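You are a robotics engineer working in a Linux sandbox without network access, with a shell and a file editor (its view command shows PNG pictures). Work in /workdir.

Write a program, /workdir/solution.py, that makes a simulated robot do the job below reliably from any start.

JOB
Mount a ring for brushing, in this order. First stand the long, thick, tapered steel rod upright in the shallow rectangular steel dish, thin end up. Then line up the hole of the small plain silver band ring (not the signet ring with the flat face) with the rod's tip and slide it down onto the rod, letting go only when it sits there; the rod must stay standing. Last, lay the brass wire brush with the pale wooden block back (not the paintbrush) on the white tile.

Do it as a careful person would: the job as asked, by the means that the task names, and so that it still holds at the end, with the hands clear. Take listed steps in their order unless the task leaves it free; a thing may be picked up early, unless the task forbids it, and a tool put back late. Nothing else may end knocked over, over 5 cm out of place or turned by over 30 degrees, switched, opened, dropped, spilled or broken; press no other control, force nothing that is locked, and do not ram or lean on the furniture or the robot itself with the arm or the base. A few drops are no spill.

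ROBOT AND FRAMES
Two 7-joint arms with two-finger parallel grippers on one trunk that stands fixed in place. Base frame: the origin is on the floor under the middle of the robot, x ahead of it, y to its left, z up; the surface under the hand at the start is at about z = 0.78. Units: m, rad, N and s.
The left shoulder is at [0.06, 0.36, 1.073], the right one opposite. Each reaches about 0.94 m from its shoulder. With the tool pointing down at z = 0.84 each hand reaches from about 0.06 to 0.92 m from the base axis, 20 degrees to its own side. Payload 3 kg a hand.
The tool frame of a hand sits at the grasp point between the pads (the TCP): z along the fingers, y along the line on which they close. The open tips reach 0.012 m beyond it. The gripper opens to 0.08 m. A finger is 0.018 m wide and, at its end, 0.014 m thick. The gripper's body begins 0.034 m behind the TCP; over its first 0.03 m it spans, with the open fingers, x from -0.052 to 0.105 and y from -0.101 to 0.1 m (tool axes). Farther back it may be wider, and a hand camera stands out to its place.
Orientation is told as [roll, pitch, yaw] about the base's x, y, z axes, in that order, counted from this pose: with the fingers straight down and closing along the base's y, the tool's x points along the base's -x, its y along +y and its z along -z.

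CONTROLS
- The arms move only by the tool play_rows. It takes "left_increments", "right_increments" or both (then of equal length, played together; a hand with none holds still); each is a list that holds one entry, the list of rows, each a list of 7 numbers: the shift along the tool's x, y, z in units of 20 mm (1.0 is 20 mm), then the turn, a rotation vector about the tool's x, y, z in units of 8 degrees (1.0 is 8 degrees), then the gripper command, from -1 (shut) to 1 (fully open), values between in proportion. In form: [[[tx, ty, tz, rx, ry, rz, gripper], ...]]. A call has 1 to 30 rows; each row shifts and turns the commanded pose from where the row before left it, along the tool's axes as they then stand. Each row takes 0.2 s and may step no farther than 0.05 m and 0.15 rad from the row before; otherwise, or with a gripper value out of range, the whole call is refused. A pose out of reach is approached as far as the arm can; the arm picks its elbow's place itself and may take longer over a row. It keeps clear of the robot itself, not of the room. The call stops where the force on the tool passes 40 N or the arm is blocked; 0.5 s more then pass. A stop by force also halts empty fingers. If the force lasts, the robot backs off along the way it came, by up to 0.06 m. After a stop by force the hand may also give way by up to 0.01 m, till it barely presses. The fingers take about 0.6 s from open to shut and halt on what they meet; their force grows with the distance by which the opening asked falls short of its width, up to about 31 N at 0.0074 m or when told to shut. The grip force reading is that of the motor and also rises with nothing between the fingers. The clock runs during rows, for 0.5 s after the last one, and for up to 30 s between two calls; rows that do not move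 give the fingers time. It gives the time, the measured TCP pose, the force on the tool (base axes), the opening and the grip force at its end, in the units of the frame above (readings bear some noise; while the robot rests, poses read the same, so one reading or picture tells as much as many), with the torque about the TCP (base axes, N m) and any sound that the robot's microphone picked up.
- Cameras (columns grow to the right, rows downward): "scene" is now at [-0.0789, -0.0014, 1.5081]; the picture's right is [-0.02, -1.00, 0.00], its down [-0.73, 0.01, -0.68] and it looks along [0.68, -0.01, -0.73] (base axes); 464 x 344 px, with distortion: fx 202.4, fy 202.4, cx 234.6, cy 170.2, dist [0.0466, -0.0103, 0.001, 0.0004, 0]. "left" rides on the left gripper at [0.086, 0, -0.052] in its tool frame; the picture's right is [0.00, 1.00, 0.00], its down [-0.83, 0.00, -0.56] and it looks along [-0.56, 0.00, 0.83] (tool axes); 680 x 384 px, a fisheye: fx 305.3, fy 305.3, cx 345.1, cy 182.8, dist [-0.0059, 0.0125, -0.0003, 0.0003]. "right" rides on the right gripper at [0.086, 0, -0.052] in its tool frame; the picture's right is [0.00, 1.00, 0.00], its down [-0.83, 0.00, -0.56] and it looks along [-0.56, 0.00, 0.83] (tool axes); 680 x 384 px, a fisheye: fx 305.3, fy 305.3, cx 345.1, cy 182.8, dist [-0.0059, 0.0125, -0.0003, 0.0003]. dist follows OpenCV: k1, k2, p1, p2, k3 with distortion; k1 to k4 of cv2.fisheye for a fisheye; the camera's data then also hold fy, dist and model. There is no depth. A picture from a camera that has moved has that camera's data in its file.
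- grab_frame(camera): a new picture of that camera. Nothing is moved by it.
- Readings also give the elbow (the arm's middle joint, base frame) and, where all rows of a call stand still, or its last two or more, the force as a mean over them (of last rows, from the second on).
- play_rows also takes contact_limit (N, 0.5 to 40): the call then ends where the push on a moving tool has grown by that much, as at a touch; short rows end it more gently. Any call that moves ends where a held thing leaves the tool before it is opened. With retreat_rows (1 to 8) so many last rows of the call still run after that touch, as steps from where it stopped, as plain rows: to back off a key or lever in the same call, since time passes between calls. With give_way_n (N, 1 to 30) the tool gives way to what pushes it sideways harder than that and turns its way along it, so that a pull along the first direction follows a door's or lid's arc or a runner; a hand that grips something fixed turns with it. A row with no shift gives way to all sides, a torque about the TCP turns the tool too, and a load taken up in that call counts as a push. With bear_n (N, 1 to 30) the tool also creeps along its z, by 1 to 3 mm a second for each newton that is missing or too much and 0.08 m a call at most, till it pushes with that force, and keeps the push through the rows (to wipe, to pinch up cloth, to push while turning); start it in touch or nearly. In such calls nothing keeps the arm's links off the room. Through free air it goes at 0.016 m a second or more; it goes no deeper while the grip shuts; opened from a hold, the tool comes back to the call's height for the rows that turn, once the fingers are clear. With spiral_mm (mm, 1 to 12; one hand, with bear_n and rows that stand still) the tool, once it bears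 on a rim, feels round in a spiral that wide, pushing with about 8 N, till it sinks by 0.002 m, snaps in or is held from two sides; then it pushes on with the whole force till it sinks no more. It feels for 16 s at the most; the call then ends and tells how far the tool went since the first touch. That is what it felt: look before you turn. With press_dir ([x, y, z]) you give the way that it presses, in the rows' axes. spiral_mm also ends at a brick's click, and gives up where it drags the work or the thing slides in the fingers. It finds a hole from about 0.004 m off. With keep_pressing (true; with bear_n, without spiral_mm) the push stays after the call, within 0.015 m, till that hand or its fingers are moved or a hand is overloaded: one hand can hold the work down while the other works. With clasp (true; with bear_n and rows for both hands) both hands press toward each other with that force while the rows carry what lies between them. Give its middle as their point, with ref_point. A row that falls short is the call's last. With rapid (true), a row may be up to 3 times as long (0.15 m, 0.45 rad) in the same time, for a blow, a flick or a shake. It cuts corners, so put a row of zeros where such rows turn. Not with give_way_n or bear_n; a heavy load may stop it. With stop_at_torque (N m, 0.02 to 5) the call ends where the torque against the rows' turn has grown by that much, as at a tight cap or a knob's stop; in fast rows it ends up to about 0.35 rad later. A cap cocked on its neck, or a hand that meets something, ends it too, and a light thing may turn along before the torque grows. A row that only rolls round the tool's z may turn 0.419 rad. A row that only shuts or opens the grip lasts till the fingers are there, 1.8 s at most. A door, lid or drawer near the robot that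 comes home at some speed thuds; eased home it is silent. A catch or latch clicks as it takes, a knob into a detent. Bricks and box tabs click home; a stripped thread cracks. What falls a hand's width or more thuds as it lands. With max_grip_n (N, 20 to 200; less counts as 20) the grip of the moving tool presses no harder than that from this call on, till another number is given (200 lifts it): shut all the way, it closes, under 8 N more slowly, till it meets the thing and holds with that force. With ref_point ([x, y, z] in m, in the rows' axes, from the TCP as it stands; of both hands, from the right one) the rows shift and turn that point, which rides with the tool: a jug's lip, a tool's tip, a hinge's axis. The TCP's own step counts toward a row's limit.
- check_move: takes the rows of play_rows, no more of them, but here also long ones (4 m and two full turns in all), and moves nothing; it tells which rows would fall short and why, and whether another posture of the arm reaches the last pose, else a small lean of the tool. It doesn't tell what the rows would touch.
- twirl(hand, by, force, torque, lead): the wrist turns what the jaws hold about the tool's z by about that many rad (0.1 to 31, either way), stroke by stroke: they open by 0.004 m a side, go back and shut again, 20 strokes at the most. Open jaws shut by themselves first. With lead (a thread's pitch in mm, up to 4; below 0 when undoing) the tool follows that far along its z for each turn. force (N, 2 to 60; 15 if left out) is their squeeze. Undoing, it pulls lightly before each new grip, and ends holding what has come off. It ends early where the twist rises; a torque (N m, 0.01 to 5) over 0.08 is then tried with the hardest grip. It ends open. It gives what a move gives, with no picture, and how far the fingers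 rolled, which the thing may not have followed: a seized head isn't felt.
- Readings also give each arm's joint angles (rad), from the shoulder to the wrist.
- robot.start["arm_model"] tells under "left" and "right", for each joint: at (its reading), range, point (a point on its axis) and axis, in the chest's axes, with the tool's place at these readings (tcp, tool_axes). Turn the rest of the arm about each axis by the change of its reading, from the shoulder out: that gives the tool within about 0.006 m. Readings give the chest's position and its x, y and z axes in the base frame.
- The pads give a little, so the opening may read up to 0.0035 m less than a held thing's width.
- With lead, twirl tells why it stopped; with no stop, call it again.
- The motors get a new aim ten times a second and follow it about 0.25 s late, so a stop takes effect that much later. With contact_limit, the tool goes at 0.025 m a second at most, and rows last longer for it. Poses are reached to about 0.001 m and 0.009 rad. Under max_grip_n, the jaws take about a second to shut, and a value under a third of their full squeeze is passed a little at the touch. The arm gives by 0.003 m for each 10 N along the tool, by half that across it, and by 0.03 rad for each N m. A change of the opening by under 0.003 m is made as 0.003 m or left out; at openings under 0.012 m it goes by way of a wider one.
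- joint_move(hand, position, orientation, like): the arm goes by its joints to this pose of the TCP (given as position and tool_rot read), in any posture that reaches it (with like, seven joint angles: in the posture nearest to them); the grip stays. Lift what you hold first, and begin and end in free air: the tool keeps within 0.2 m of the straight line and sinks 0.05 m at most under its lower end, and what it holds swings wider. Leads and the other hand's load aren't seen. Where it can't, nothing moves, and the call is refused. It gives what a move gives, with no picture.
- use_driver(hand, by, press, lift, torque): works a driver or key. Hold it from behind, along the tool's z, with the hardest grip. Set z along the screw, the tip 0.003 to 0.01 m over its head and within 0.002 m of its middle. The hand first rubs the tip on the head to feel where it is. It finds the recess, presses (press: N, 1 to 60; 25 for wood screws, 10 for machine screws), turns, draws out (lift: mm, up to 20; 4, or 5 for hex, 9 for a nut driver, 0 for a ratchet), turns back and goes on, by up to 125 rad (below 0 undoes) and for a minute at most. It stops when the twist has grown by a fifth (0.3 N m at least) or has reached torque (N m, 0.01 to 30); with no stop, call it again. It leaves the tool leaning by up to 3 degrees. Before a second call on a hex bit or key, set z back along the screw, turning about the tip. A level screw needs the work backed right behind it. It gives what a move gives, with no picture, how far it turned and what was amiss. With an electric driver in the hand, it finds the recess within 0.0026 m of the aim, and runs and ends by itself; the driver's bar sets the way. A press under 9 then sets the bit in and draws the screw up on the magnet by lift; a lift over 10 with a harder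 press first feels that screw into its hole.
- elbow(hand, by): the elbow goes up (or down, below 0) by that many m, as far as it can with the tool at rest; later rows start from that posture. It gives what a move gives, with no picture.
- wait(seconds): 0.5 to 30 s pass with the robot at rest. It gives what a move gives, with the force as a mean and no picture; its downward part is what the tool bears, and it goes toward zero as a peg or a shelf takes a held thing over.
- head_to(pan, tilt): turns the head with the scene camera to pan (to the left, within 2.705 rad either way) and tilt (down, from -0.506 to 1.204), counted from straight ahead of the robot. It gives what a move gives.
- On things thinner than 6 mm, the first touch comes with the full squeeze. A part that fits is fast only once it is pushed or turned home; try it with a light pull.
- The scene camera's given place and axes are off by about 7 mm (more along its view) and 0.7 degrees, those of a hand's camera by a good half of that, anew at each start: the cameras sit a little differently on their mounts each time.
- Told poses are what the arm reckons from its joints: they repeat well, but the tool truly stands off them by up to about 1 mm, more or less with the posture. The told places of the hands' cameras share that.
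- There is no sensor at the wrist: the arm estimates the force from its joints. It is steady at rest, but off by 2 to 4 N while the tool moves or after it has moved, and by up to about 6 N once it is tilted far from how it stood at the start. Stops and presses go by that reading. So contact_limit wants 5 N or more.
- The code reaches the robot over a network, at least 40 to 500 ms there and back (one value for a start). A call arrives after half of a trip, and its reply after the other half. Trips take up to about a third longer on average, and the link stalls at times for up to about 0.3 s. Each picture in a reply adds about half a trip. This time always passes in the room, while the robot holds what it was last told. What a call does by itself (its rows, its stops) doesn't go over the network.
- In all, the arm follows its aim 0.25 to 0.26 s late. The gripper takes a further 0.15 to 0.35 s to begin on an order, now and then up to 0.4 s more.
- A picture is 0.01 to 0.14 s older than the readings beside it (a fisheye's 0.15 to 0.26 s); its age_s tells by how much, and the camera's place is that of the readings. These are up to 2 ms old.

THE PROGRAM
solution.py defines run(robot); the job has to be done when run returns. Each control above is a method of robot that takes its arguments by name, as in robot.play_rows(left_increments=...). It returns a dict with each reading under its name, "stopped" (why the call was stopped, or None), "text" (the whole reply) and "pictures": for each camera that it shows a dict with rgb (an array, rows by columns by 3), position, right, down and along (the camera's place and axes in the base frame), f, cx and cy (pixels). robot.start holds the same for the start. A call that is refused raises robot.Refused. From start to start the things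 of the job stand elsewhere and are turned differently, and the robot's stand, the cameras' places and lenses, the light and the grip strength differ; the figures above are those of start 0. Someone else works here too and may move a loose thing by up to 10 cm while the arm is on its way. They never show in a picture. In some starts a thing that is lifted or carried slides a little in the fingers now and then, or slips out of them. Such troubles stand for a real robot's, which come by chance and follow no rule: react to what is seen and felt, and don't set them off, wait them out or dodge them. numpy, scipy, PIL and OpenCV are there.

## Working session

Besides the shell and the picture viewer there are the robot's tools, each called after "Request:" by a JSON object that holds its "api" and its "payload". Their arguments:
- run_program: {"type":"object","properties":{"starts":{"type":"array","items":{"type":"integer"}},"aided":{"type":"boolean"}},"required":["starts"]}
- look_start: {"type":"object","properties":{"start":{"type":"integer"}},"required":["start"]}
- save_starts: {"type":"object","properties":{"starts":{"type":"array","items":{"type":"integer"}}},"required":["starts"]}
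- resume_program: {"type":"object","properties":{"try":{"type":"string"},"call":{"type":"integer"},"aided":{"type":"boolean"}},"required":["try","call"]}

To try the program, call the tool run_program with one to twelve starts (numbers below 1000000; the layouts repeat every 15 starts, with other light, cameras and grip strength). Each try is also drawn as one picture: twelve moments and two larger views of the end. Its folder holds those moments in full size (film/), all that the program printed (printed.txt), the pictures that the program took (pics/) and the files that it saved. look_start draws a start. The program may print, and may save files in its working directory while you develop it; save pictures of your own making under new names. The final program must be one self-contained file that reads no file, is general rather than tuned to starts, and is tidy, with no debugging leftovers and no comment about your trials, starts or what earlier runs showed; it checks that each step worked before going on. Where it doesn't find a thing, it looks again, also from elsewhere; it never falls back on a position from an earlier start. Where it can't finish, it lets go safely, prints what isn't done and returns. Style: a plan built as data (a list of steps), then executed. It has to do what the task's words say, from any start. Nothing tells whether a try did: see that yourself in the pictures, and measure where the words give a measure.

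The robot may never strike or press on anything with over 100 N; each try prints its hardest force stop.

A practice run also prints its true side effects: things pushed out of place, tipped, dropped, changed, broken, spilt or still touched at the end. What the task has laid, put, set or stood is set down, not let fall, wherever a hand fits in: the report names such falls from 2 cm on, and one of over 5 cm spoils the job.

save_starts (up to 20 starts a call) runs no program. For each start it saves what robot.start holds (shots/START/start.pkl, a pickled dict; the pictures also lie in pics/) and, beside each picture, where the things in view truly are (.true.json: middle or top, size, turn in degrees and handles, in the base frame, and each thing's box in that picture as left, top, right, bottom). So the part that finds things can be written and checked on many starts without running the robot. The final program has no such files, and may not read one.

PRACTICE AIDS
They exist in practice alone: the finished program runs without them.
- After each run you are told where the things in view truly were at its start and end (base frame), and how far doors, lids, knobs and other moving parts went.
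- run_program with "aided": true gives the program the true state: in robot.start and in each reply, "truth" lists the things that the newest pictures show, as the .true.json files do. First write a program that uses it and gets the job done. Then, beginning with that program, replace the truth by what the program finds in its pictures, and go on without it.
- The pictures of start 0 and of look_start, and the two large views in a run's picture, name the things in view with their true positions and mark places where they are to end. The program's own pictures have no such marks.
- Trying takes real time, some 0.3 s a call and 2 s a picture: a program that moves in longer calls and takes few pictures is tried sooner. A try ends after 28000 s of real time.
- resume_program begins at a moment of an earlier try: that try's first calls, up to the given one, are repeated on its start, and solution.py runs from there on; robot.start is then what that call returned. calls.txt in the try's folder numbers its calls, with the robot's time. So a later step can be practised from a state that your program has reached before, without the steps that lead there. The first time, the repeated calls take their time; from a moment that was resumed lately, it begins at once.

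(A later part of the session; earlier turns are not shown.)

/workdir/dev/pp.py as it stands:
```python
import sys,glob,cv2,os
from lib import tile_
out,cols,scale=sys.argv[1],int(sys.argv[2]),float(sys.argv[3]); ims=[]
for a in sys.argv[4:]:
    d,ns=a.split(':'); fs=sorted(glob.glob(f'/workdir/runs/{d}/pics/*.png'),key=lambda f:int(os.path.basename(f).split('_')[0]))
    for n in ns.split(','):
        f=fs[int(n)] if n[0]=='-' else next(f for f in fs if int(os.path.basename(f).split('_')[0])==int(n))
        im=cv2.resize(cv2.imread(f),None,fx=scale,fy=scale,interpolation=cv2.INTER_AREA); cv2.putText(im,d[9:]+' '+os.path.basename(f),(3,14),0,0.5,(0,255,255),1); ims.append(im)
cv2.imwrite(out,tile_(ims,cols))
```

View /tmp/o.png

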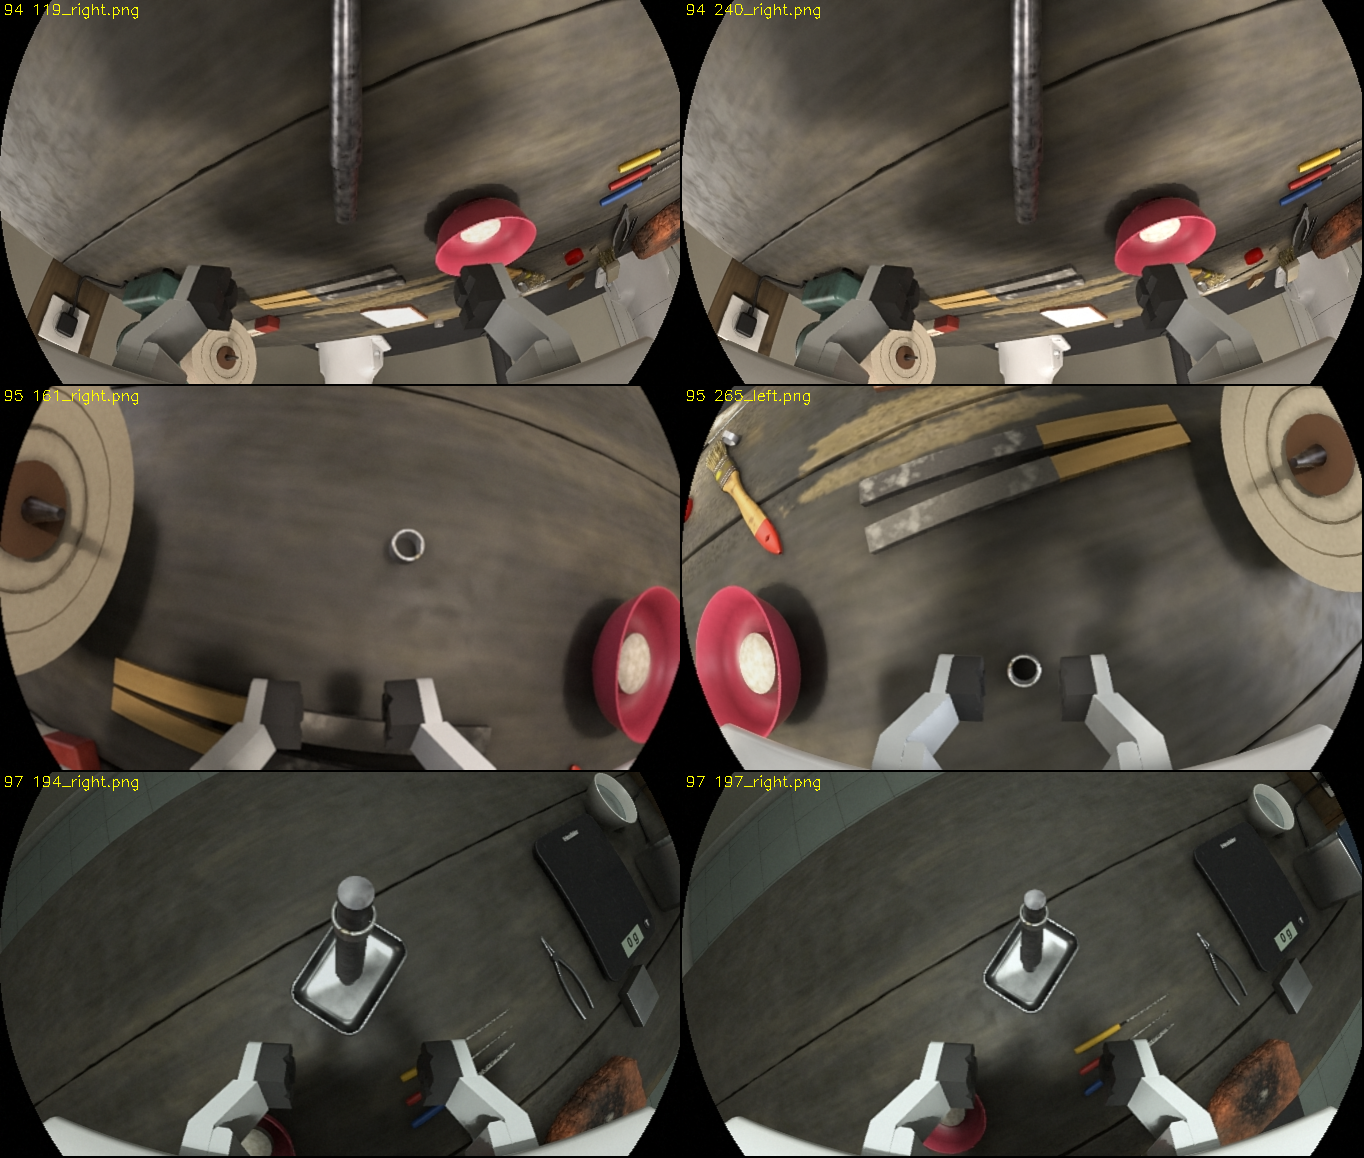

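Request:
{"api": "run_program", "payload": {"starts": [99,100,101,102,103]}}

```text
start 99: the program ran to its end; ended at 1729 s after 1271 calls; force stops 0; side effects: none; picture: runs/035_start99/film.png
truly, at the start (base frame, m): ring mandrel middle [0.643, 0.049, 0.79], turned -68.0 degrees; done dish top [0.644, -0.283, 0.784], turned -107.0 degrees; plain band ring middle [0.365, -0.159, 0.786], turned 129.0 degrees; brass wire brush middle [0.241, -0.224, 0.798], turned -165.0 degrees; white tile top [0.295, 0.143, 0.786], turned -94.0 degrees; round-nose pliers handle middle [0.464, -0.411, 0.783], turned to 0.0 degrees (shut 0.0, open 28.0); round-nose pliers middle [0.47, -0.423, 0.784], turned 6.0 degrees; square needle file middle [0.489, -0.254, 0.783], turned -92.0 degrees; round needle file middle [0.467, -0.246, 0.783], turned -89.0 degrees; flat needle file middle [0.445, -0.238, 0.783], turned -86.0 degrees; flat-nose pliers middle [0.35, -0.228, 0.784], turned 9.0 degrees; flat-nose pliers handle middle [0.35, -0.217, 0.783], turned to 0.0 degrees (shut 0.0, open 28.0); polishing mop middle [0.52, 0.283, 0.888], turned to -0.0 degrees (shut 0.0, open 360.0); soldering brick middle [0.281, -0.364, 0.798], turned -90.0 degrees; tweezers arm middle [0.296, -0.251, 0.784], turned to 0.0 degrees (shut 0.0, open 4.0); steel tweezers middle [0.304, -0.247, 0.784], turned -1.0 degrees
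truly, at the end (base frame, m): ring mandrel middle [0.641, -0.283, 0.894], turned 74.0 degrees; done dish top [0.644, -0.283, 0.784], turned -107.0 degrees; plain band ring middle [0.641, -0.283, 0.979], turned -130.0 degrees; brass wire brush middle [0.252, -0.216, 0.792], turned -148.0 degrees; white tile top [0.295, 0.143, 0.786], turned -94.0 degrees; bath lid middle [0.469, -0.79, 0.908], turned to -0.0 degrees (shut 0.0, open 105.0); steel bench block middle [0.365, -0.53, 0.79], turned -82.0 degrees; scale tare button middle [0.439, -0.615, 0.799], slid to -0.0 (shut 0.0, open 0.002); bench polisher middle [0.52, 0.42, 0.859], turned -90.0 degrees; ultrasonic bath middle [0.47, -0.79, 0.842], turned -90.0 degrees; bench polisher plug middle [0.62, 0.637, 0.885], turned 0.0 degrees; soldering brick middle [0.281, -0.364, 0.798], turned -90.0 degrees; scale middle [0.525, -0.56, 0.789], turned -90.0 degrees; bath switch middle [0.41, -0.84, 0.816], turned to 13.0 degrees (shut 13.0, open -13.0); rouge bar middle [0.37, 0.37, 0.791], turned -75.0 degrees; round-nose pliers middle [0.47, -0.423, 0.784], turned 6.0 degrees
truly, parts that move: round-nose pliers handle turns from 0 (shut) to 28 (open) degrees: 0 at the start, 0 to 0 on the way, 0 at the end; flat-nose pliers handle turns from 0 (shut) to 28 (open) degrees: 0 at the start, 0 to 0 on the way, 0 at the end; polishing mop turns from 0 (shut) to 360 (open) degrees: -0 at the start, -0 to -0 on the way, -0 at the end; tweezers arm turns from 0 (shut) to 4 (open) degrees: 0 at the start, 0 to 0 on the way, 0 at the end; scale tare button slides from 0 (shut) to 2 (open) mm: -0 at the start, -0 to -0 on the way, -0 at the end; bath lid turns from 0 (shut) to 105 (open) degrees: -0 at the start, -0 to -0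 on the way, -0 at the end; polisher switch turns from 13 (shut) to -13 (open) degrees: 13 at the start, 13 to 13 on the way, 13 at the end; catch drawer slides from 0 (shut) to 270 (open) mm: 0 at the start, 0 to 0 on the way, 0 at the end
Could not lay the brush on the tile: the thing slipped out of the fingers
Could not lay the brush on the tile: the place is out of reach or too cramped
Could not lay the brush on the tile: the place is out of reach or too cramped
Could not lay the brush on the tile: the place is out of reach or too cramped
Could not lay the brush on the tile: the place is out of reach or too cramped
Could not lay the brush on the tile: the place is out of reach or too cramped
Could not lay the brush on the tile: the place is out of reach or too cramped
Could not lay the brush on the tile: the place is out of reach or too cramped
Could not lay the brush on the tile: the place is out of reach or too cramped
Could not lay the brush on the tile: the place is out of reach or too cramped
Could not lay the brush on the tile: the place is out of reach or too cramped
Could not lay the brush on the tile: the place is out of reach or too cramped
Not done: lay the brush on the tile

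start 100: the program ran to its end; ended at 281 s after 202 calls; force stops 0; side effects: none; picture: runs/035_start100/film.png
truly, at the start (base frame, m): ring mandrel middle [0.685, 0.092, 0.789], turned 169.0 degrees; done dish top [0.598, -0.236, 0.784], turned 69.0 degrees; plain band ring middle [0.495, 0.088, 0.786], turned 44.0 degrees; brass wire brush middle [0.397, -0.303, 0.798], turned -89.0 degrees; white tile top [0.295, 0.143, 0.786], turned -94.0 degrees; polishing mop middle [0.52, 0.283, 0.888], turned to -0.0 degrees (shut 0.0, open 360.0); bench polisher middle [0.52, 0.42, 0.859], turned -90.0 degrees; polisher switch middle [0.455, 0.385, 0.809], turned to 13.0 degrees (shut 13.0, open -13.0); fine emery stick middle [0.454, 0.2, 0.783], turned -89.0 degrees; coarse emery stick middle [0.428, 0.2, 0.783], turned -93.0 degrees; round needle file middle [0.467, -0.246, 0.783], turned -89.0 degrees; square needle file middle [0.489, -0.254, 0.783], turned -92.0 degrees; flat needle file middle [0.445, -0.238, 0.783], turned -86.0 degrees; flat-nose pliers middle [0.35, -0.228, 0.784], turned 9.0 degrees; flat-nose pliers handle middle [0.35, -0.217, 0.783], turned to 0.0 degrees (shut 0.0, open 28.0); steel dish middle [0.598, -0.236, 0.789], turned 69.0 degrees
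truly, at the end (base frame, m): ring mandrel middle [0.596, -0.235, 0.894], turned 13.0 degrees; done dish top [0.598, -0.236, 0.784], turned 69.0 degrees; plain band ring middle [0.596, -0.235, 0.979], turned 95.0 degrees; brass wire brush middle [0.307, 0.149, 0.805], turned -176.0 degrees; white tile top [0.295, 0.143, 0.786], turned -94.0 degrees; bath lid middle [0.469, -0.79, 0.908], turned to -0.0 degrees (shut 0.0, open 105.0); steel bench block middle [0.365, -0.53, 0.79], turned -82.0 degrees; scale tare button middle [0.439, -0.615, 0.799], slid to -0.0 (shut 0.0, open 0.002); bench polisher middle [0.52, 0.42, 0.859], turned -90.0 degrees; ultrasonic bath middle [0.47, -0.79, 0.842], turned -90.0 degrees; bench polisher plug middle [0.62, 0.638, 0.885], turned 0.0 degrees; soldering brick middle [0.281, -0.364, 0.798], turned -90.0 degrees; scale middle [0.525, -0.56, 0.789], turned -90.0 degrees; bath switch middle [0.41, -0.84, 0.816], turned to 13.0 degrees (shut 13.0, open -13.0); rouge bar middle [0.37, 0.37, 0.791], turned -75.0 degrees; round-nose pliers middle [0.471, -0.423, 0.784], turned 6.0 degrees
truly, parts that move: polishing mop turns from 0 (shut) to 360 (open) degrees: -0 at the start, -0 to -0 on the way, -0 at the end; polisher switch turns from 13 (shut) to -13 (open) degrees: 13 at the start, 13 to 13 on the way, 13 at the end; flat-nose pliers handle turns from 0 (shut) to 28 (open) degrees: 0 at the start, 0 to 0 on the way, -0 at the end; round-nose pliers handle turns from 0 (shut) to 28 (open) degrees: 0 at the start, 0 to 0 on the way, 0 at the end; tweezers arm turns from 0 (shut) to 4 (open) degrees: 0 at the start, 0 to 0 on the way, 0 at the end; scale tare button slides from 0 (shut) to 2 (open) mm: -0 at the start, -0 to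 -0 on the way, -0 at the end; bath lid turns from 0 (shut) to 105 (open) degrees: -0 at the start, -0 to -0 on the way, -0 at the end; catch drawer slides from 0 (shut) to 270 (open) mm: 0 at the start, 0 to 0 on the way, 0 at the end

start 101: the program ran to its end; ended at 297 s after 207 calls; force stops 0; side effects: none; picture: runs/035_start101/film.png
truly, at the start (base frame, m): ring mandrel middle [0.651, 0.054, 0.789], turned -105.0 degrees; done dish top [0.622, -0.173, 0.784], turned 77.0 degrees; plain band ring middle [0.328, 0.233, 0.786], turned 129.0 degrees; brass wire brush middle [0.389, -0.353, 0.798], turned -48.0 degrees; white tile top [0.295, 0.143, 0.786], turned -94.0 degrees; polishing mop middle [0.52, 0.283, 0.888], turned to -0.0 degrees (shut 0.0, open 360.0); bench polisher middle [0.52, 0.42, 0.859], turned -90.0 degrees; fine emery stick middle [0.454, 0.199, 0.783], turned -89.0 degrees; polisher switch middle [0.456, 0.385, 0.809], turned to 13.0 degrees (shut 13.0, open -13.0); coarse emery stick middle [0.428, 0.199, 0.783], turned -93.0 degrees; square needle file middle [0.489, -0.254, 0.783], turned -92.0 degrees; round needle file middle [0.467, -0.246, 0.783], turned -89.0 degrees; flat needle file middle [0.445, -0.238, 0.783], turned -86.0 degrees; round-nose pliers handle middle [0.464, -0.411, 0.783], turned to 0.0 degrees (shut 0.0, open 28.0); flat-nose pliers middle [0.35, -0.228, 0.784], turned 9.0 degrees; rouge bar middle [0.37, 0.37, 0.791], turned -75.0 degrees
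truly, at the end (base frame, m): ring mandrel middle [0.622, -0.171, 0.894], turned 70.0 degrees; done dish top [0.622, -0.173, 0.784], turned 77.0 degrees; plain band ring middle [0.622, -0.171, 0.979], turned -40.0 degrees; brass wire brush middle [0.298, 0.145, 0.805], turned 4.0 degrees; white tile top [0.295, 0.143, 0.786], turned -94.0 degrees; bath lid middle [0.469, -0.79, 0.908], turned to -0.0 degrees (shut 0.0, open 105.0); steel bench block middle [0.365, -0.53, 0.79], turned -82.0 degrees; scale tare button middle [0.439, -0.615, 0.799], slid to -0.0 (shut 0.0, open 0.002); bench polisher middle [0.52, 0.42, 0.859], turned -90.0 degrees; ultrasonic bath middle [0.47, -0.79, 0.842], turned -90.0 degrees; bench polisher plug middle [0.62, 0.637, 0.885], turned 0.0 degrees; soldering brick middle [0.281, -0.364, 0.798], turned -90.0 degrees; scale middle [0.525, -0.56, 0.789], turned -90.0 degrees; bath switch middle [0.41, -0.84, 0.816], turned to 13.0 degrees (shut 13.0, open -13.0); rouge bar middle [0.37, 0.37, 0.791], turned -75.0 degrees; round-nose pliers middle [0.47, -0.423, 0.784], turned 6.0 degrees
truly, parts that move: polishing mop turns from 0 (shut) to 360 (open) degrees: -0 at the start, -0 to -0 on the way, -0 at the end; polisher switch turns from 13 (shut) to -13 (open) degrees: 13 at the start, 13 to 13 on the way, 13 at the end; round-nose pliers handle turns from 0 (shut) to 28 (open) degrees: 0 at the start, 0 to 0 on the way, 0 at the end; flat-nose pliers handle turns from 0 (shut) to 28 (open) degrees: 0 at the start, 0 to 0 on the way, 0 at the end; tweezers arm turns from 0 (shut) to 4 (open) degrees: 0 at the start, 0 to 0 on the way, 0 at the end; scale tare button slides from 0 (shut) to 2 (open) mm: -0 at the start, -0 to -0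 on the way, -0 at the end; bath lid turns from 0 (shut) to 105 (open) degrees: -0 at the start, -0 to -0 on the way, -0 at the end; catch drawer slides from 0 (shut) to 270 (open) mm: 0 at the start, 0 to 0 on the way, 0 at the end

start 102: the program ran to its end; ended at 589 s after 401 calls; force stops 0; side effects: none; picture: runs/035_start102/film.png
truly, at the start (base frame, m): ring mandrel middle [0.619, 0.093, 0.79], turned 82.0 degrees; done dish top [0.659, -0.202, 0.784], turned 160.0 degrees; brass wire brush middle [0.241, -0.223, 0.798], turned -165.0 degrees; white tile top [0.295, 0.143, 0.786], turned -94.0 degrees; polishing mop middle [0.52, 0.283, 0.888], turned to -0.0 degrees (shut 0.0, open 360.0); bench polisher middle [0.52, 0.42, 0.859], turned -90.0 degrees; polisher switch middle [0.455, 0.385, 0.809], turned to 13.0 degrees (shut 13.0, open -13.0); square needle file middle [0.489, -0.254, 0.783], turned -92.0 degrees; round needle file middle [0.467, -0.246, 0.783], turned -89.0 degrees; fine emery stick middle [0.454, 0.2, 0.783], turned -89.0 degrees; flat needle file middle [0.445, -0.238, 0.783], turned -86.0 degrees; coarse emery stick middle [0.428, 0.2, 0.783], turned -93.0 degrees; steel dish middle [0.659, -0.202, 0.789], turned 160.0 degrees; round-nose pliers handle middle [0.464, -0.411, 0.783], turned to 0.0 degrees (shut 0.0, open 28.0); rouge bar middle [0.37, 0.37, 0.791], turned -75.0 degrees; round-nose pliers middle [0.471, -0.423, 0.784], turned 6.0 degrees
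truly, at the end (base frame, m): ring mandrel middle [0.655, -0.204, 0.894], turned 62.0 degrees; done dish top [0.659, -0.202, 0.784], turned 160.0 degrees; brass wire brush middle [0.299, 0.146, 0.805], turned -176.0 degrees; white tile top [0.295, 0.143, 0.786], turned -94.0 degrees; bath lid middle [0.469, -0.79, 0.908], turned to -0.0 degrees (shut 0.0, open 105.0); steel bench block middle [0.365, -0.53, 0.79], turned -82.0 degrees; scale tare button middle [0.439, -0.615, 0.799], slid to -0.0 (shut 0.0, open 0.002); bench polisher middle [0.52, 0.42, 0.859], turned -90.0 degrees; ultrasonic bath middle [0.47, -0.79, 0.842], turned -90.0 degrees; bench polisher plug middle [0.62, 0.638, 0.885], turned 0.0 degrees; soldering brick middle [0.281, -0.364, 0.798], turned -90.0 degrees; scale middle [0.525, -0.56, 0.789], turned -90.0 degrees; bath switch middle [0.41, -0.84, 0.816], turned to 13.0 degrees (shut 13.0, open -13.0); rouge bar middle [0.37, 0.37, 0.791], turned -75.0 degrees; polisher switch middle [0.455, 0.385, 0.809], turned to 13.0 degrees (shut 13.0, open -13.0); round-nose pliers middle [0.471, -0.423, 0.784], turned 6.0 degrees
truly, parts that move: polishing mop turns from 0 (shut) to 360 (open) degrees: -0 at the start, -0 to -0 on the way, -0 at the end; polisher switch turns from 13 (shut) to -13 (open) degrees: 13 at the start, 13 to 13 on the way, 13 at the end; round-nose pliers handle turns from 0 (shut) to 28 (open) degrees: 0 at the start, 0 to 0 on the way, 0 at the end; flat-nose pliers handle turns from 0 (shut) to 28 (open) degrees: 0 at the start, 0 to 0 on the way, 0 at the end; tweezers arm turns from 0 (shut) to 4 (open) degrees: 0 at the start, 0 to 0 on the way, 0 at the end; scale tare button slides from 0 (shut) to 2 (open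) mm: -0 at the start, -0 to -0 on the way, -0 at the end; bath lid turns from 0 (shut) to 105 (open) degrees: -0 at the start, -0 to -0 on the way, -0 at the end; catch drawer slides from 0 (shut) to 270 (open) mm: 0 at the start, 0 to 0 on the way, 0 at the end
Could not slide the ring onto the rod: the ring is not to be seen
Could not slide the ring onto the rod: the ring is not sitting on the standing rod

start 103: the program ran to its end; ended at 324 s after 207 calls; force stops 0; side effects: none; picture: runs/035_start103/film.png
truly, at the start (base frame, m): ring mandrel middle [0.668, 0.078, 0.79], turned -145.0 degrees; done dish top [0.651, -0.24, 0.784], turned -14.0 degrees; plain band ring middle [0.376, 0.162, 0.786], turned 31.0 degrees; brass wire brush middle [0.374, -0.306, 0.798], turned -76.0 degrees; white tile top [0.295, 0.143, 0.786], turned -94.0 degrees; polishing mop middle [0.52, 0.283, 0.888], turned to -0.0 degrees (shut 0.0, open 360.0); square needle file middle [0.489, -0.254, 0.783], turned -92.0 degrees; fine emery stick middle [0.454, 0.199, 0.783], turned -89.0 degrees; round needle file middle [0.467, -0.246, 0.783], turned -89.0 degrees; coarse emery stick middle [0.428, 0.199, 0.783], turned -93.0 degrees; round-nose pliers handle middle [0.464, -0.411, 0.783], turned to 0.0 degrees (shut 0.0, open 28.0); flat needle file middle [0.445, -0.238, 0.783], turned -86.0 degrees; steel dish middle [0.651, -0.24, 0.789], turned -14.0 degrees; round-nose pliers middle [0.47, -0.423, 0.784], turned 6.0 degrees; bench polisher middle [0.52, 0.42, 0.859], turned -90.0 degrees; flat-nose pliers middle [0.35, -0.228, 0.784], turned 9.0 degrees
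truly, at the end (base frame, m): ring mandrel middle [0.65, -0.24, 0.894], turned -46.0 degrees; done dish top [0.651, -0.24, 0.784], turned -14.0 degrees; plain band ring middle [0.65, -0.24, 0.979], turned 22.0 degrees; brass wire brush middle [0.337, 0.15, 0.805], turned 3.0 degrees; white tile top [0.295, 0.143, 0.786], turned -94.0 degrees; bath lid middle [0.469, -0.79, 0.908], turned to -0.0 degrees (shut 0.0, open 105.0); steel bench block middle [0.365, -0.53, 0.79], turned -82.0 degrees; scale tare button middle [0.439, -0.615, 0.799], slid to -0.0 (shut 0.0, open 0.002); bench polisher middle [0.52, 0.42, 0.859], turned -90.0 degrees; ultrasonic bath middle [0.47, -0.79, 0.842], turned -90.0 degrees; bench polisher plug middle [0.62, 0.637, 0.885], turned 0.0 degrees; soldering brick middle [0.281, -0.364, 0.798], turned -90.0 degrees; scale middle [0.525, -0.56, 0.789], turned -90.0 degrees; bath switch middle [0.41, -0.84, 0.816], turned to 13.0 degrees (shut 13.0, open -13.0); polisher switch middle [0.456, 0.385, 0.809], turned to 13.0 degrees (shut 13.0, open -13.0); rouge bar middle [0.37, 0.37, 0.791], turned -75.0 degrees
truly, parts that move: polishing mop turns from 0 (shut) to 360 (open) degrees: -0 at the start, -0 to -0 on the way, -0 at the end; round-nose pliers handle turns from 0 (shut) to 28 (open) degrees: 0 at the start, 0 to 0 on the way, 0 at the end; polisher switch turns from 13 (shut) to -13 (open) degrees: 13 at the start, 13 to 13 on the way, 13 at the end; flat-nose pliers handle turns from 0 (shut) to 28 (open) degrees: 0 at the start, 0 to 0 on the way, 0 at the end; tweezers arm turns from 0 (shut) to 4 (open) degrees: 0 at the start, 0 to 0 on the way, 0 at the end; scale tare button slides from 0 (shut) to 2 (open) mm: -0 at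 the start, -0 to -0 on the way, -0 at the end; bath lid turns from 0 (shut) to 105 (open) degrees: -0 at the start, -0 to -0 on the way, -0 at the end; catch drawer slides from 0 (shut) to 270 (open) mm: 0 at the start, 0 to 0 on the way, 0 at the end
```

```bash
cd /workdir; md5sum solution.py /tmp/final_032.py; for s in 99 100 102 103; do echo "$s: $(ls runs/035_start$s/pics/*.png | xargs -n1 basename | sed 's/.png//' | sort -n | tail -n +22 | head -60 | tr '\n' ' ')"; done; dev/py dev/pp.py /tmp/o.png 2 1 035_start103:-3,-2,-1 035_start100:-3,-2,-1; tail -32 runs/035_start103/calls.txt | tr '\n' ';'
```

```text
c3df28baecff72008bd9108a32d523d7  solution.py
c3df28baecff72008bd9108a32d523d7  /tmp/final_032.py
99: 109_left 113_left 128_left 134_left 140_left 143_left 156_right 159_right 171_right 175_right 178_right 192_right 195_right 206_left 226_right 230_right 234_right 239_right 244_right 248_right 253_right 258_right 263_right 273_left 277_left 281_left 286_left 291_left 295_left 300_left 304_left 310_left 322_right 326_right 331_right 335_right 340_right 344_right 349_right 354_right 359_right 368_left 373_left 377_left 381_left 386_left 390_left 396_left 400_left 405_left 417_right 421_right 425_right 429_right 435_right 439_right 444_right 448_right 453_right 463_left 
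100: 108_left 113_left 128_left 133_left 139_left 142_left 153_left 156_left 169_left 172_left 176_left 190_left 193_left 206_right 220_right 228_right 
102: 112_left 116_left 135_left 140_left 147_left 153_left 158_left 162_left 177_right 185_right 190_right 194_right 199_right 204_right 208_right 213_right 218_right 222_right 233_left 237_left 241_left 246_left 251_left 255_left 261_left 265_left 270_left 282_right 285_right 301_right 305_right 308_right 318_right 321_right 329_right 333_right 337_right 342_right 347_right 351_right 356_right 360_right 366_right 375_left 379_left 383_left 388_left 393_left 397_left 402_left 406_left 412_left 422_left 435_left 442_left 
103: 111_left 116_left 131_left 136_left 142_left 145_left 159_right 162_right 178_right 181_right 184_right 201_right 205_right 217_left 231_left 238_left 
176 272.6 s joint_move;177 273.5 s play_rows;178 275.6 s joint_move;179 277.5 s joint_move;180 280.4 s joint_move;181 281.3 s play_rows;182 282.9 s play_rows;183 284.0 s play_rows;184 285.1 s wait;185 285.4 s grab_frame;186 286.6 s play_rows;187 289.5 s play_rows;188 291.1 s play_rows;189 292.9 s play_rows;190 294.9 s joint_move;191 296.5 s joint_move;192 298.6 s joint_move;193 300.0 s joint_move;194 301.9 s joint_move;195 303.5 s joint_move;196 304.4 s play_rows;197 305.6 s wait;198 305.8 s grab_frame;199 307.3 s play_rows;200 312.6 s play_rows;201 314.1 s play_rows;202 316.9 s play_rows;203 318.1 s wait;204 318.3 s grab_frame;205 320.9 s joint_move;206 322.8 s joint_move;207 323.7 s play_rows;
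```

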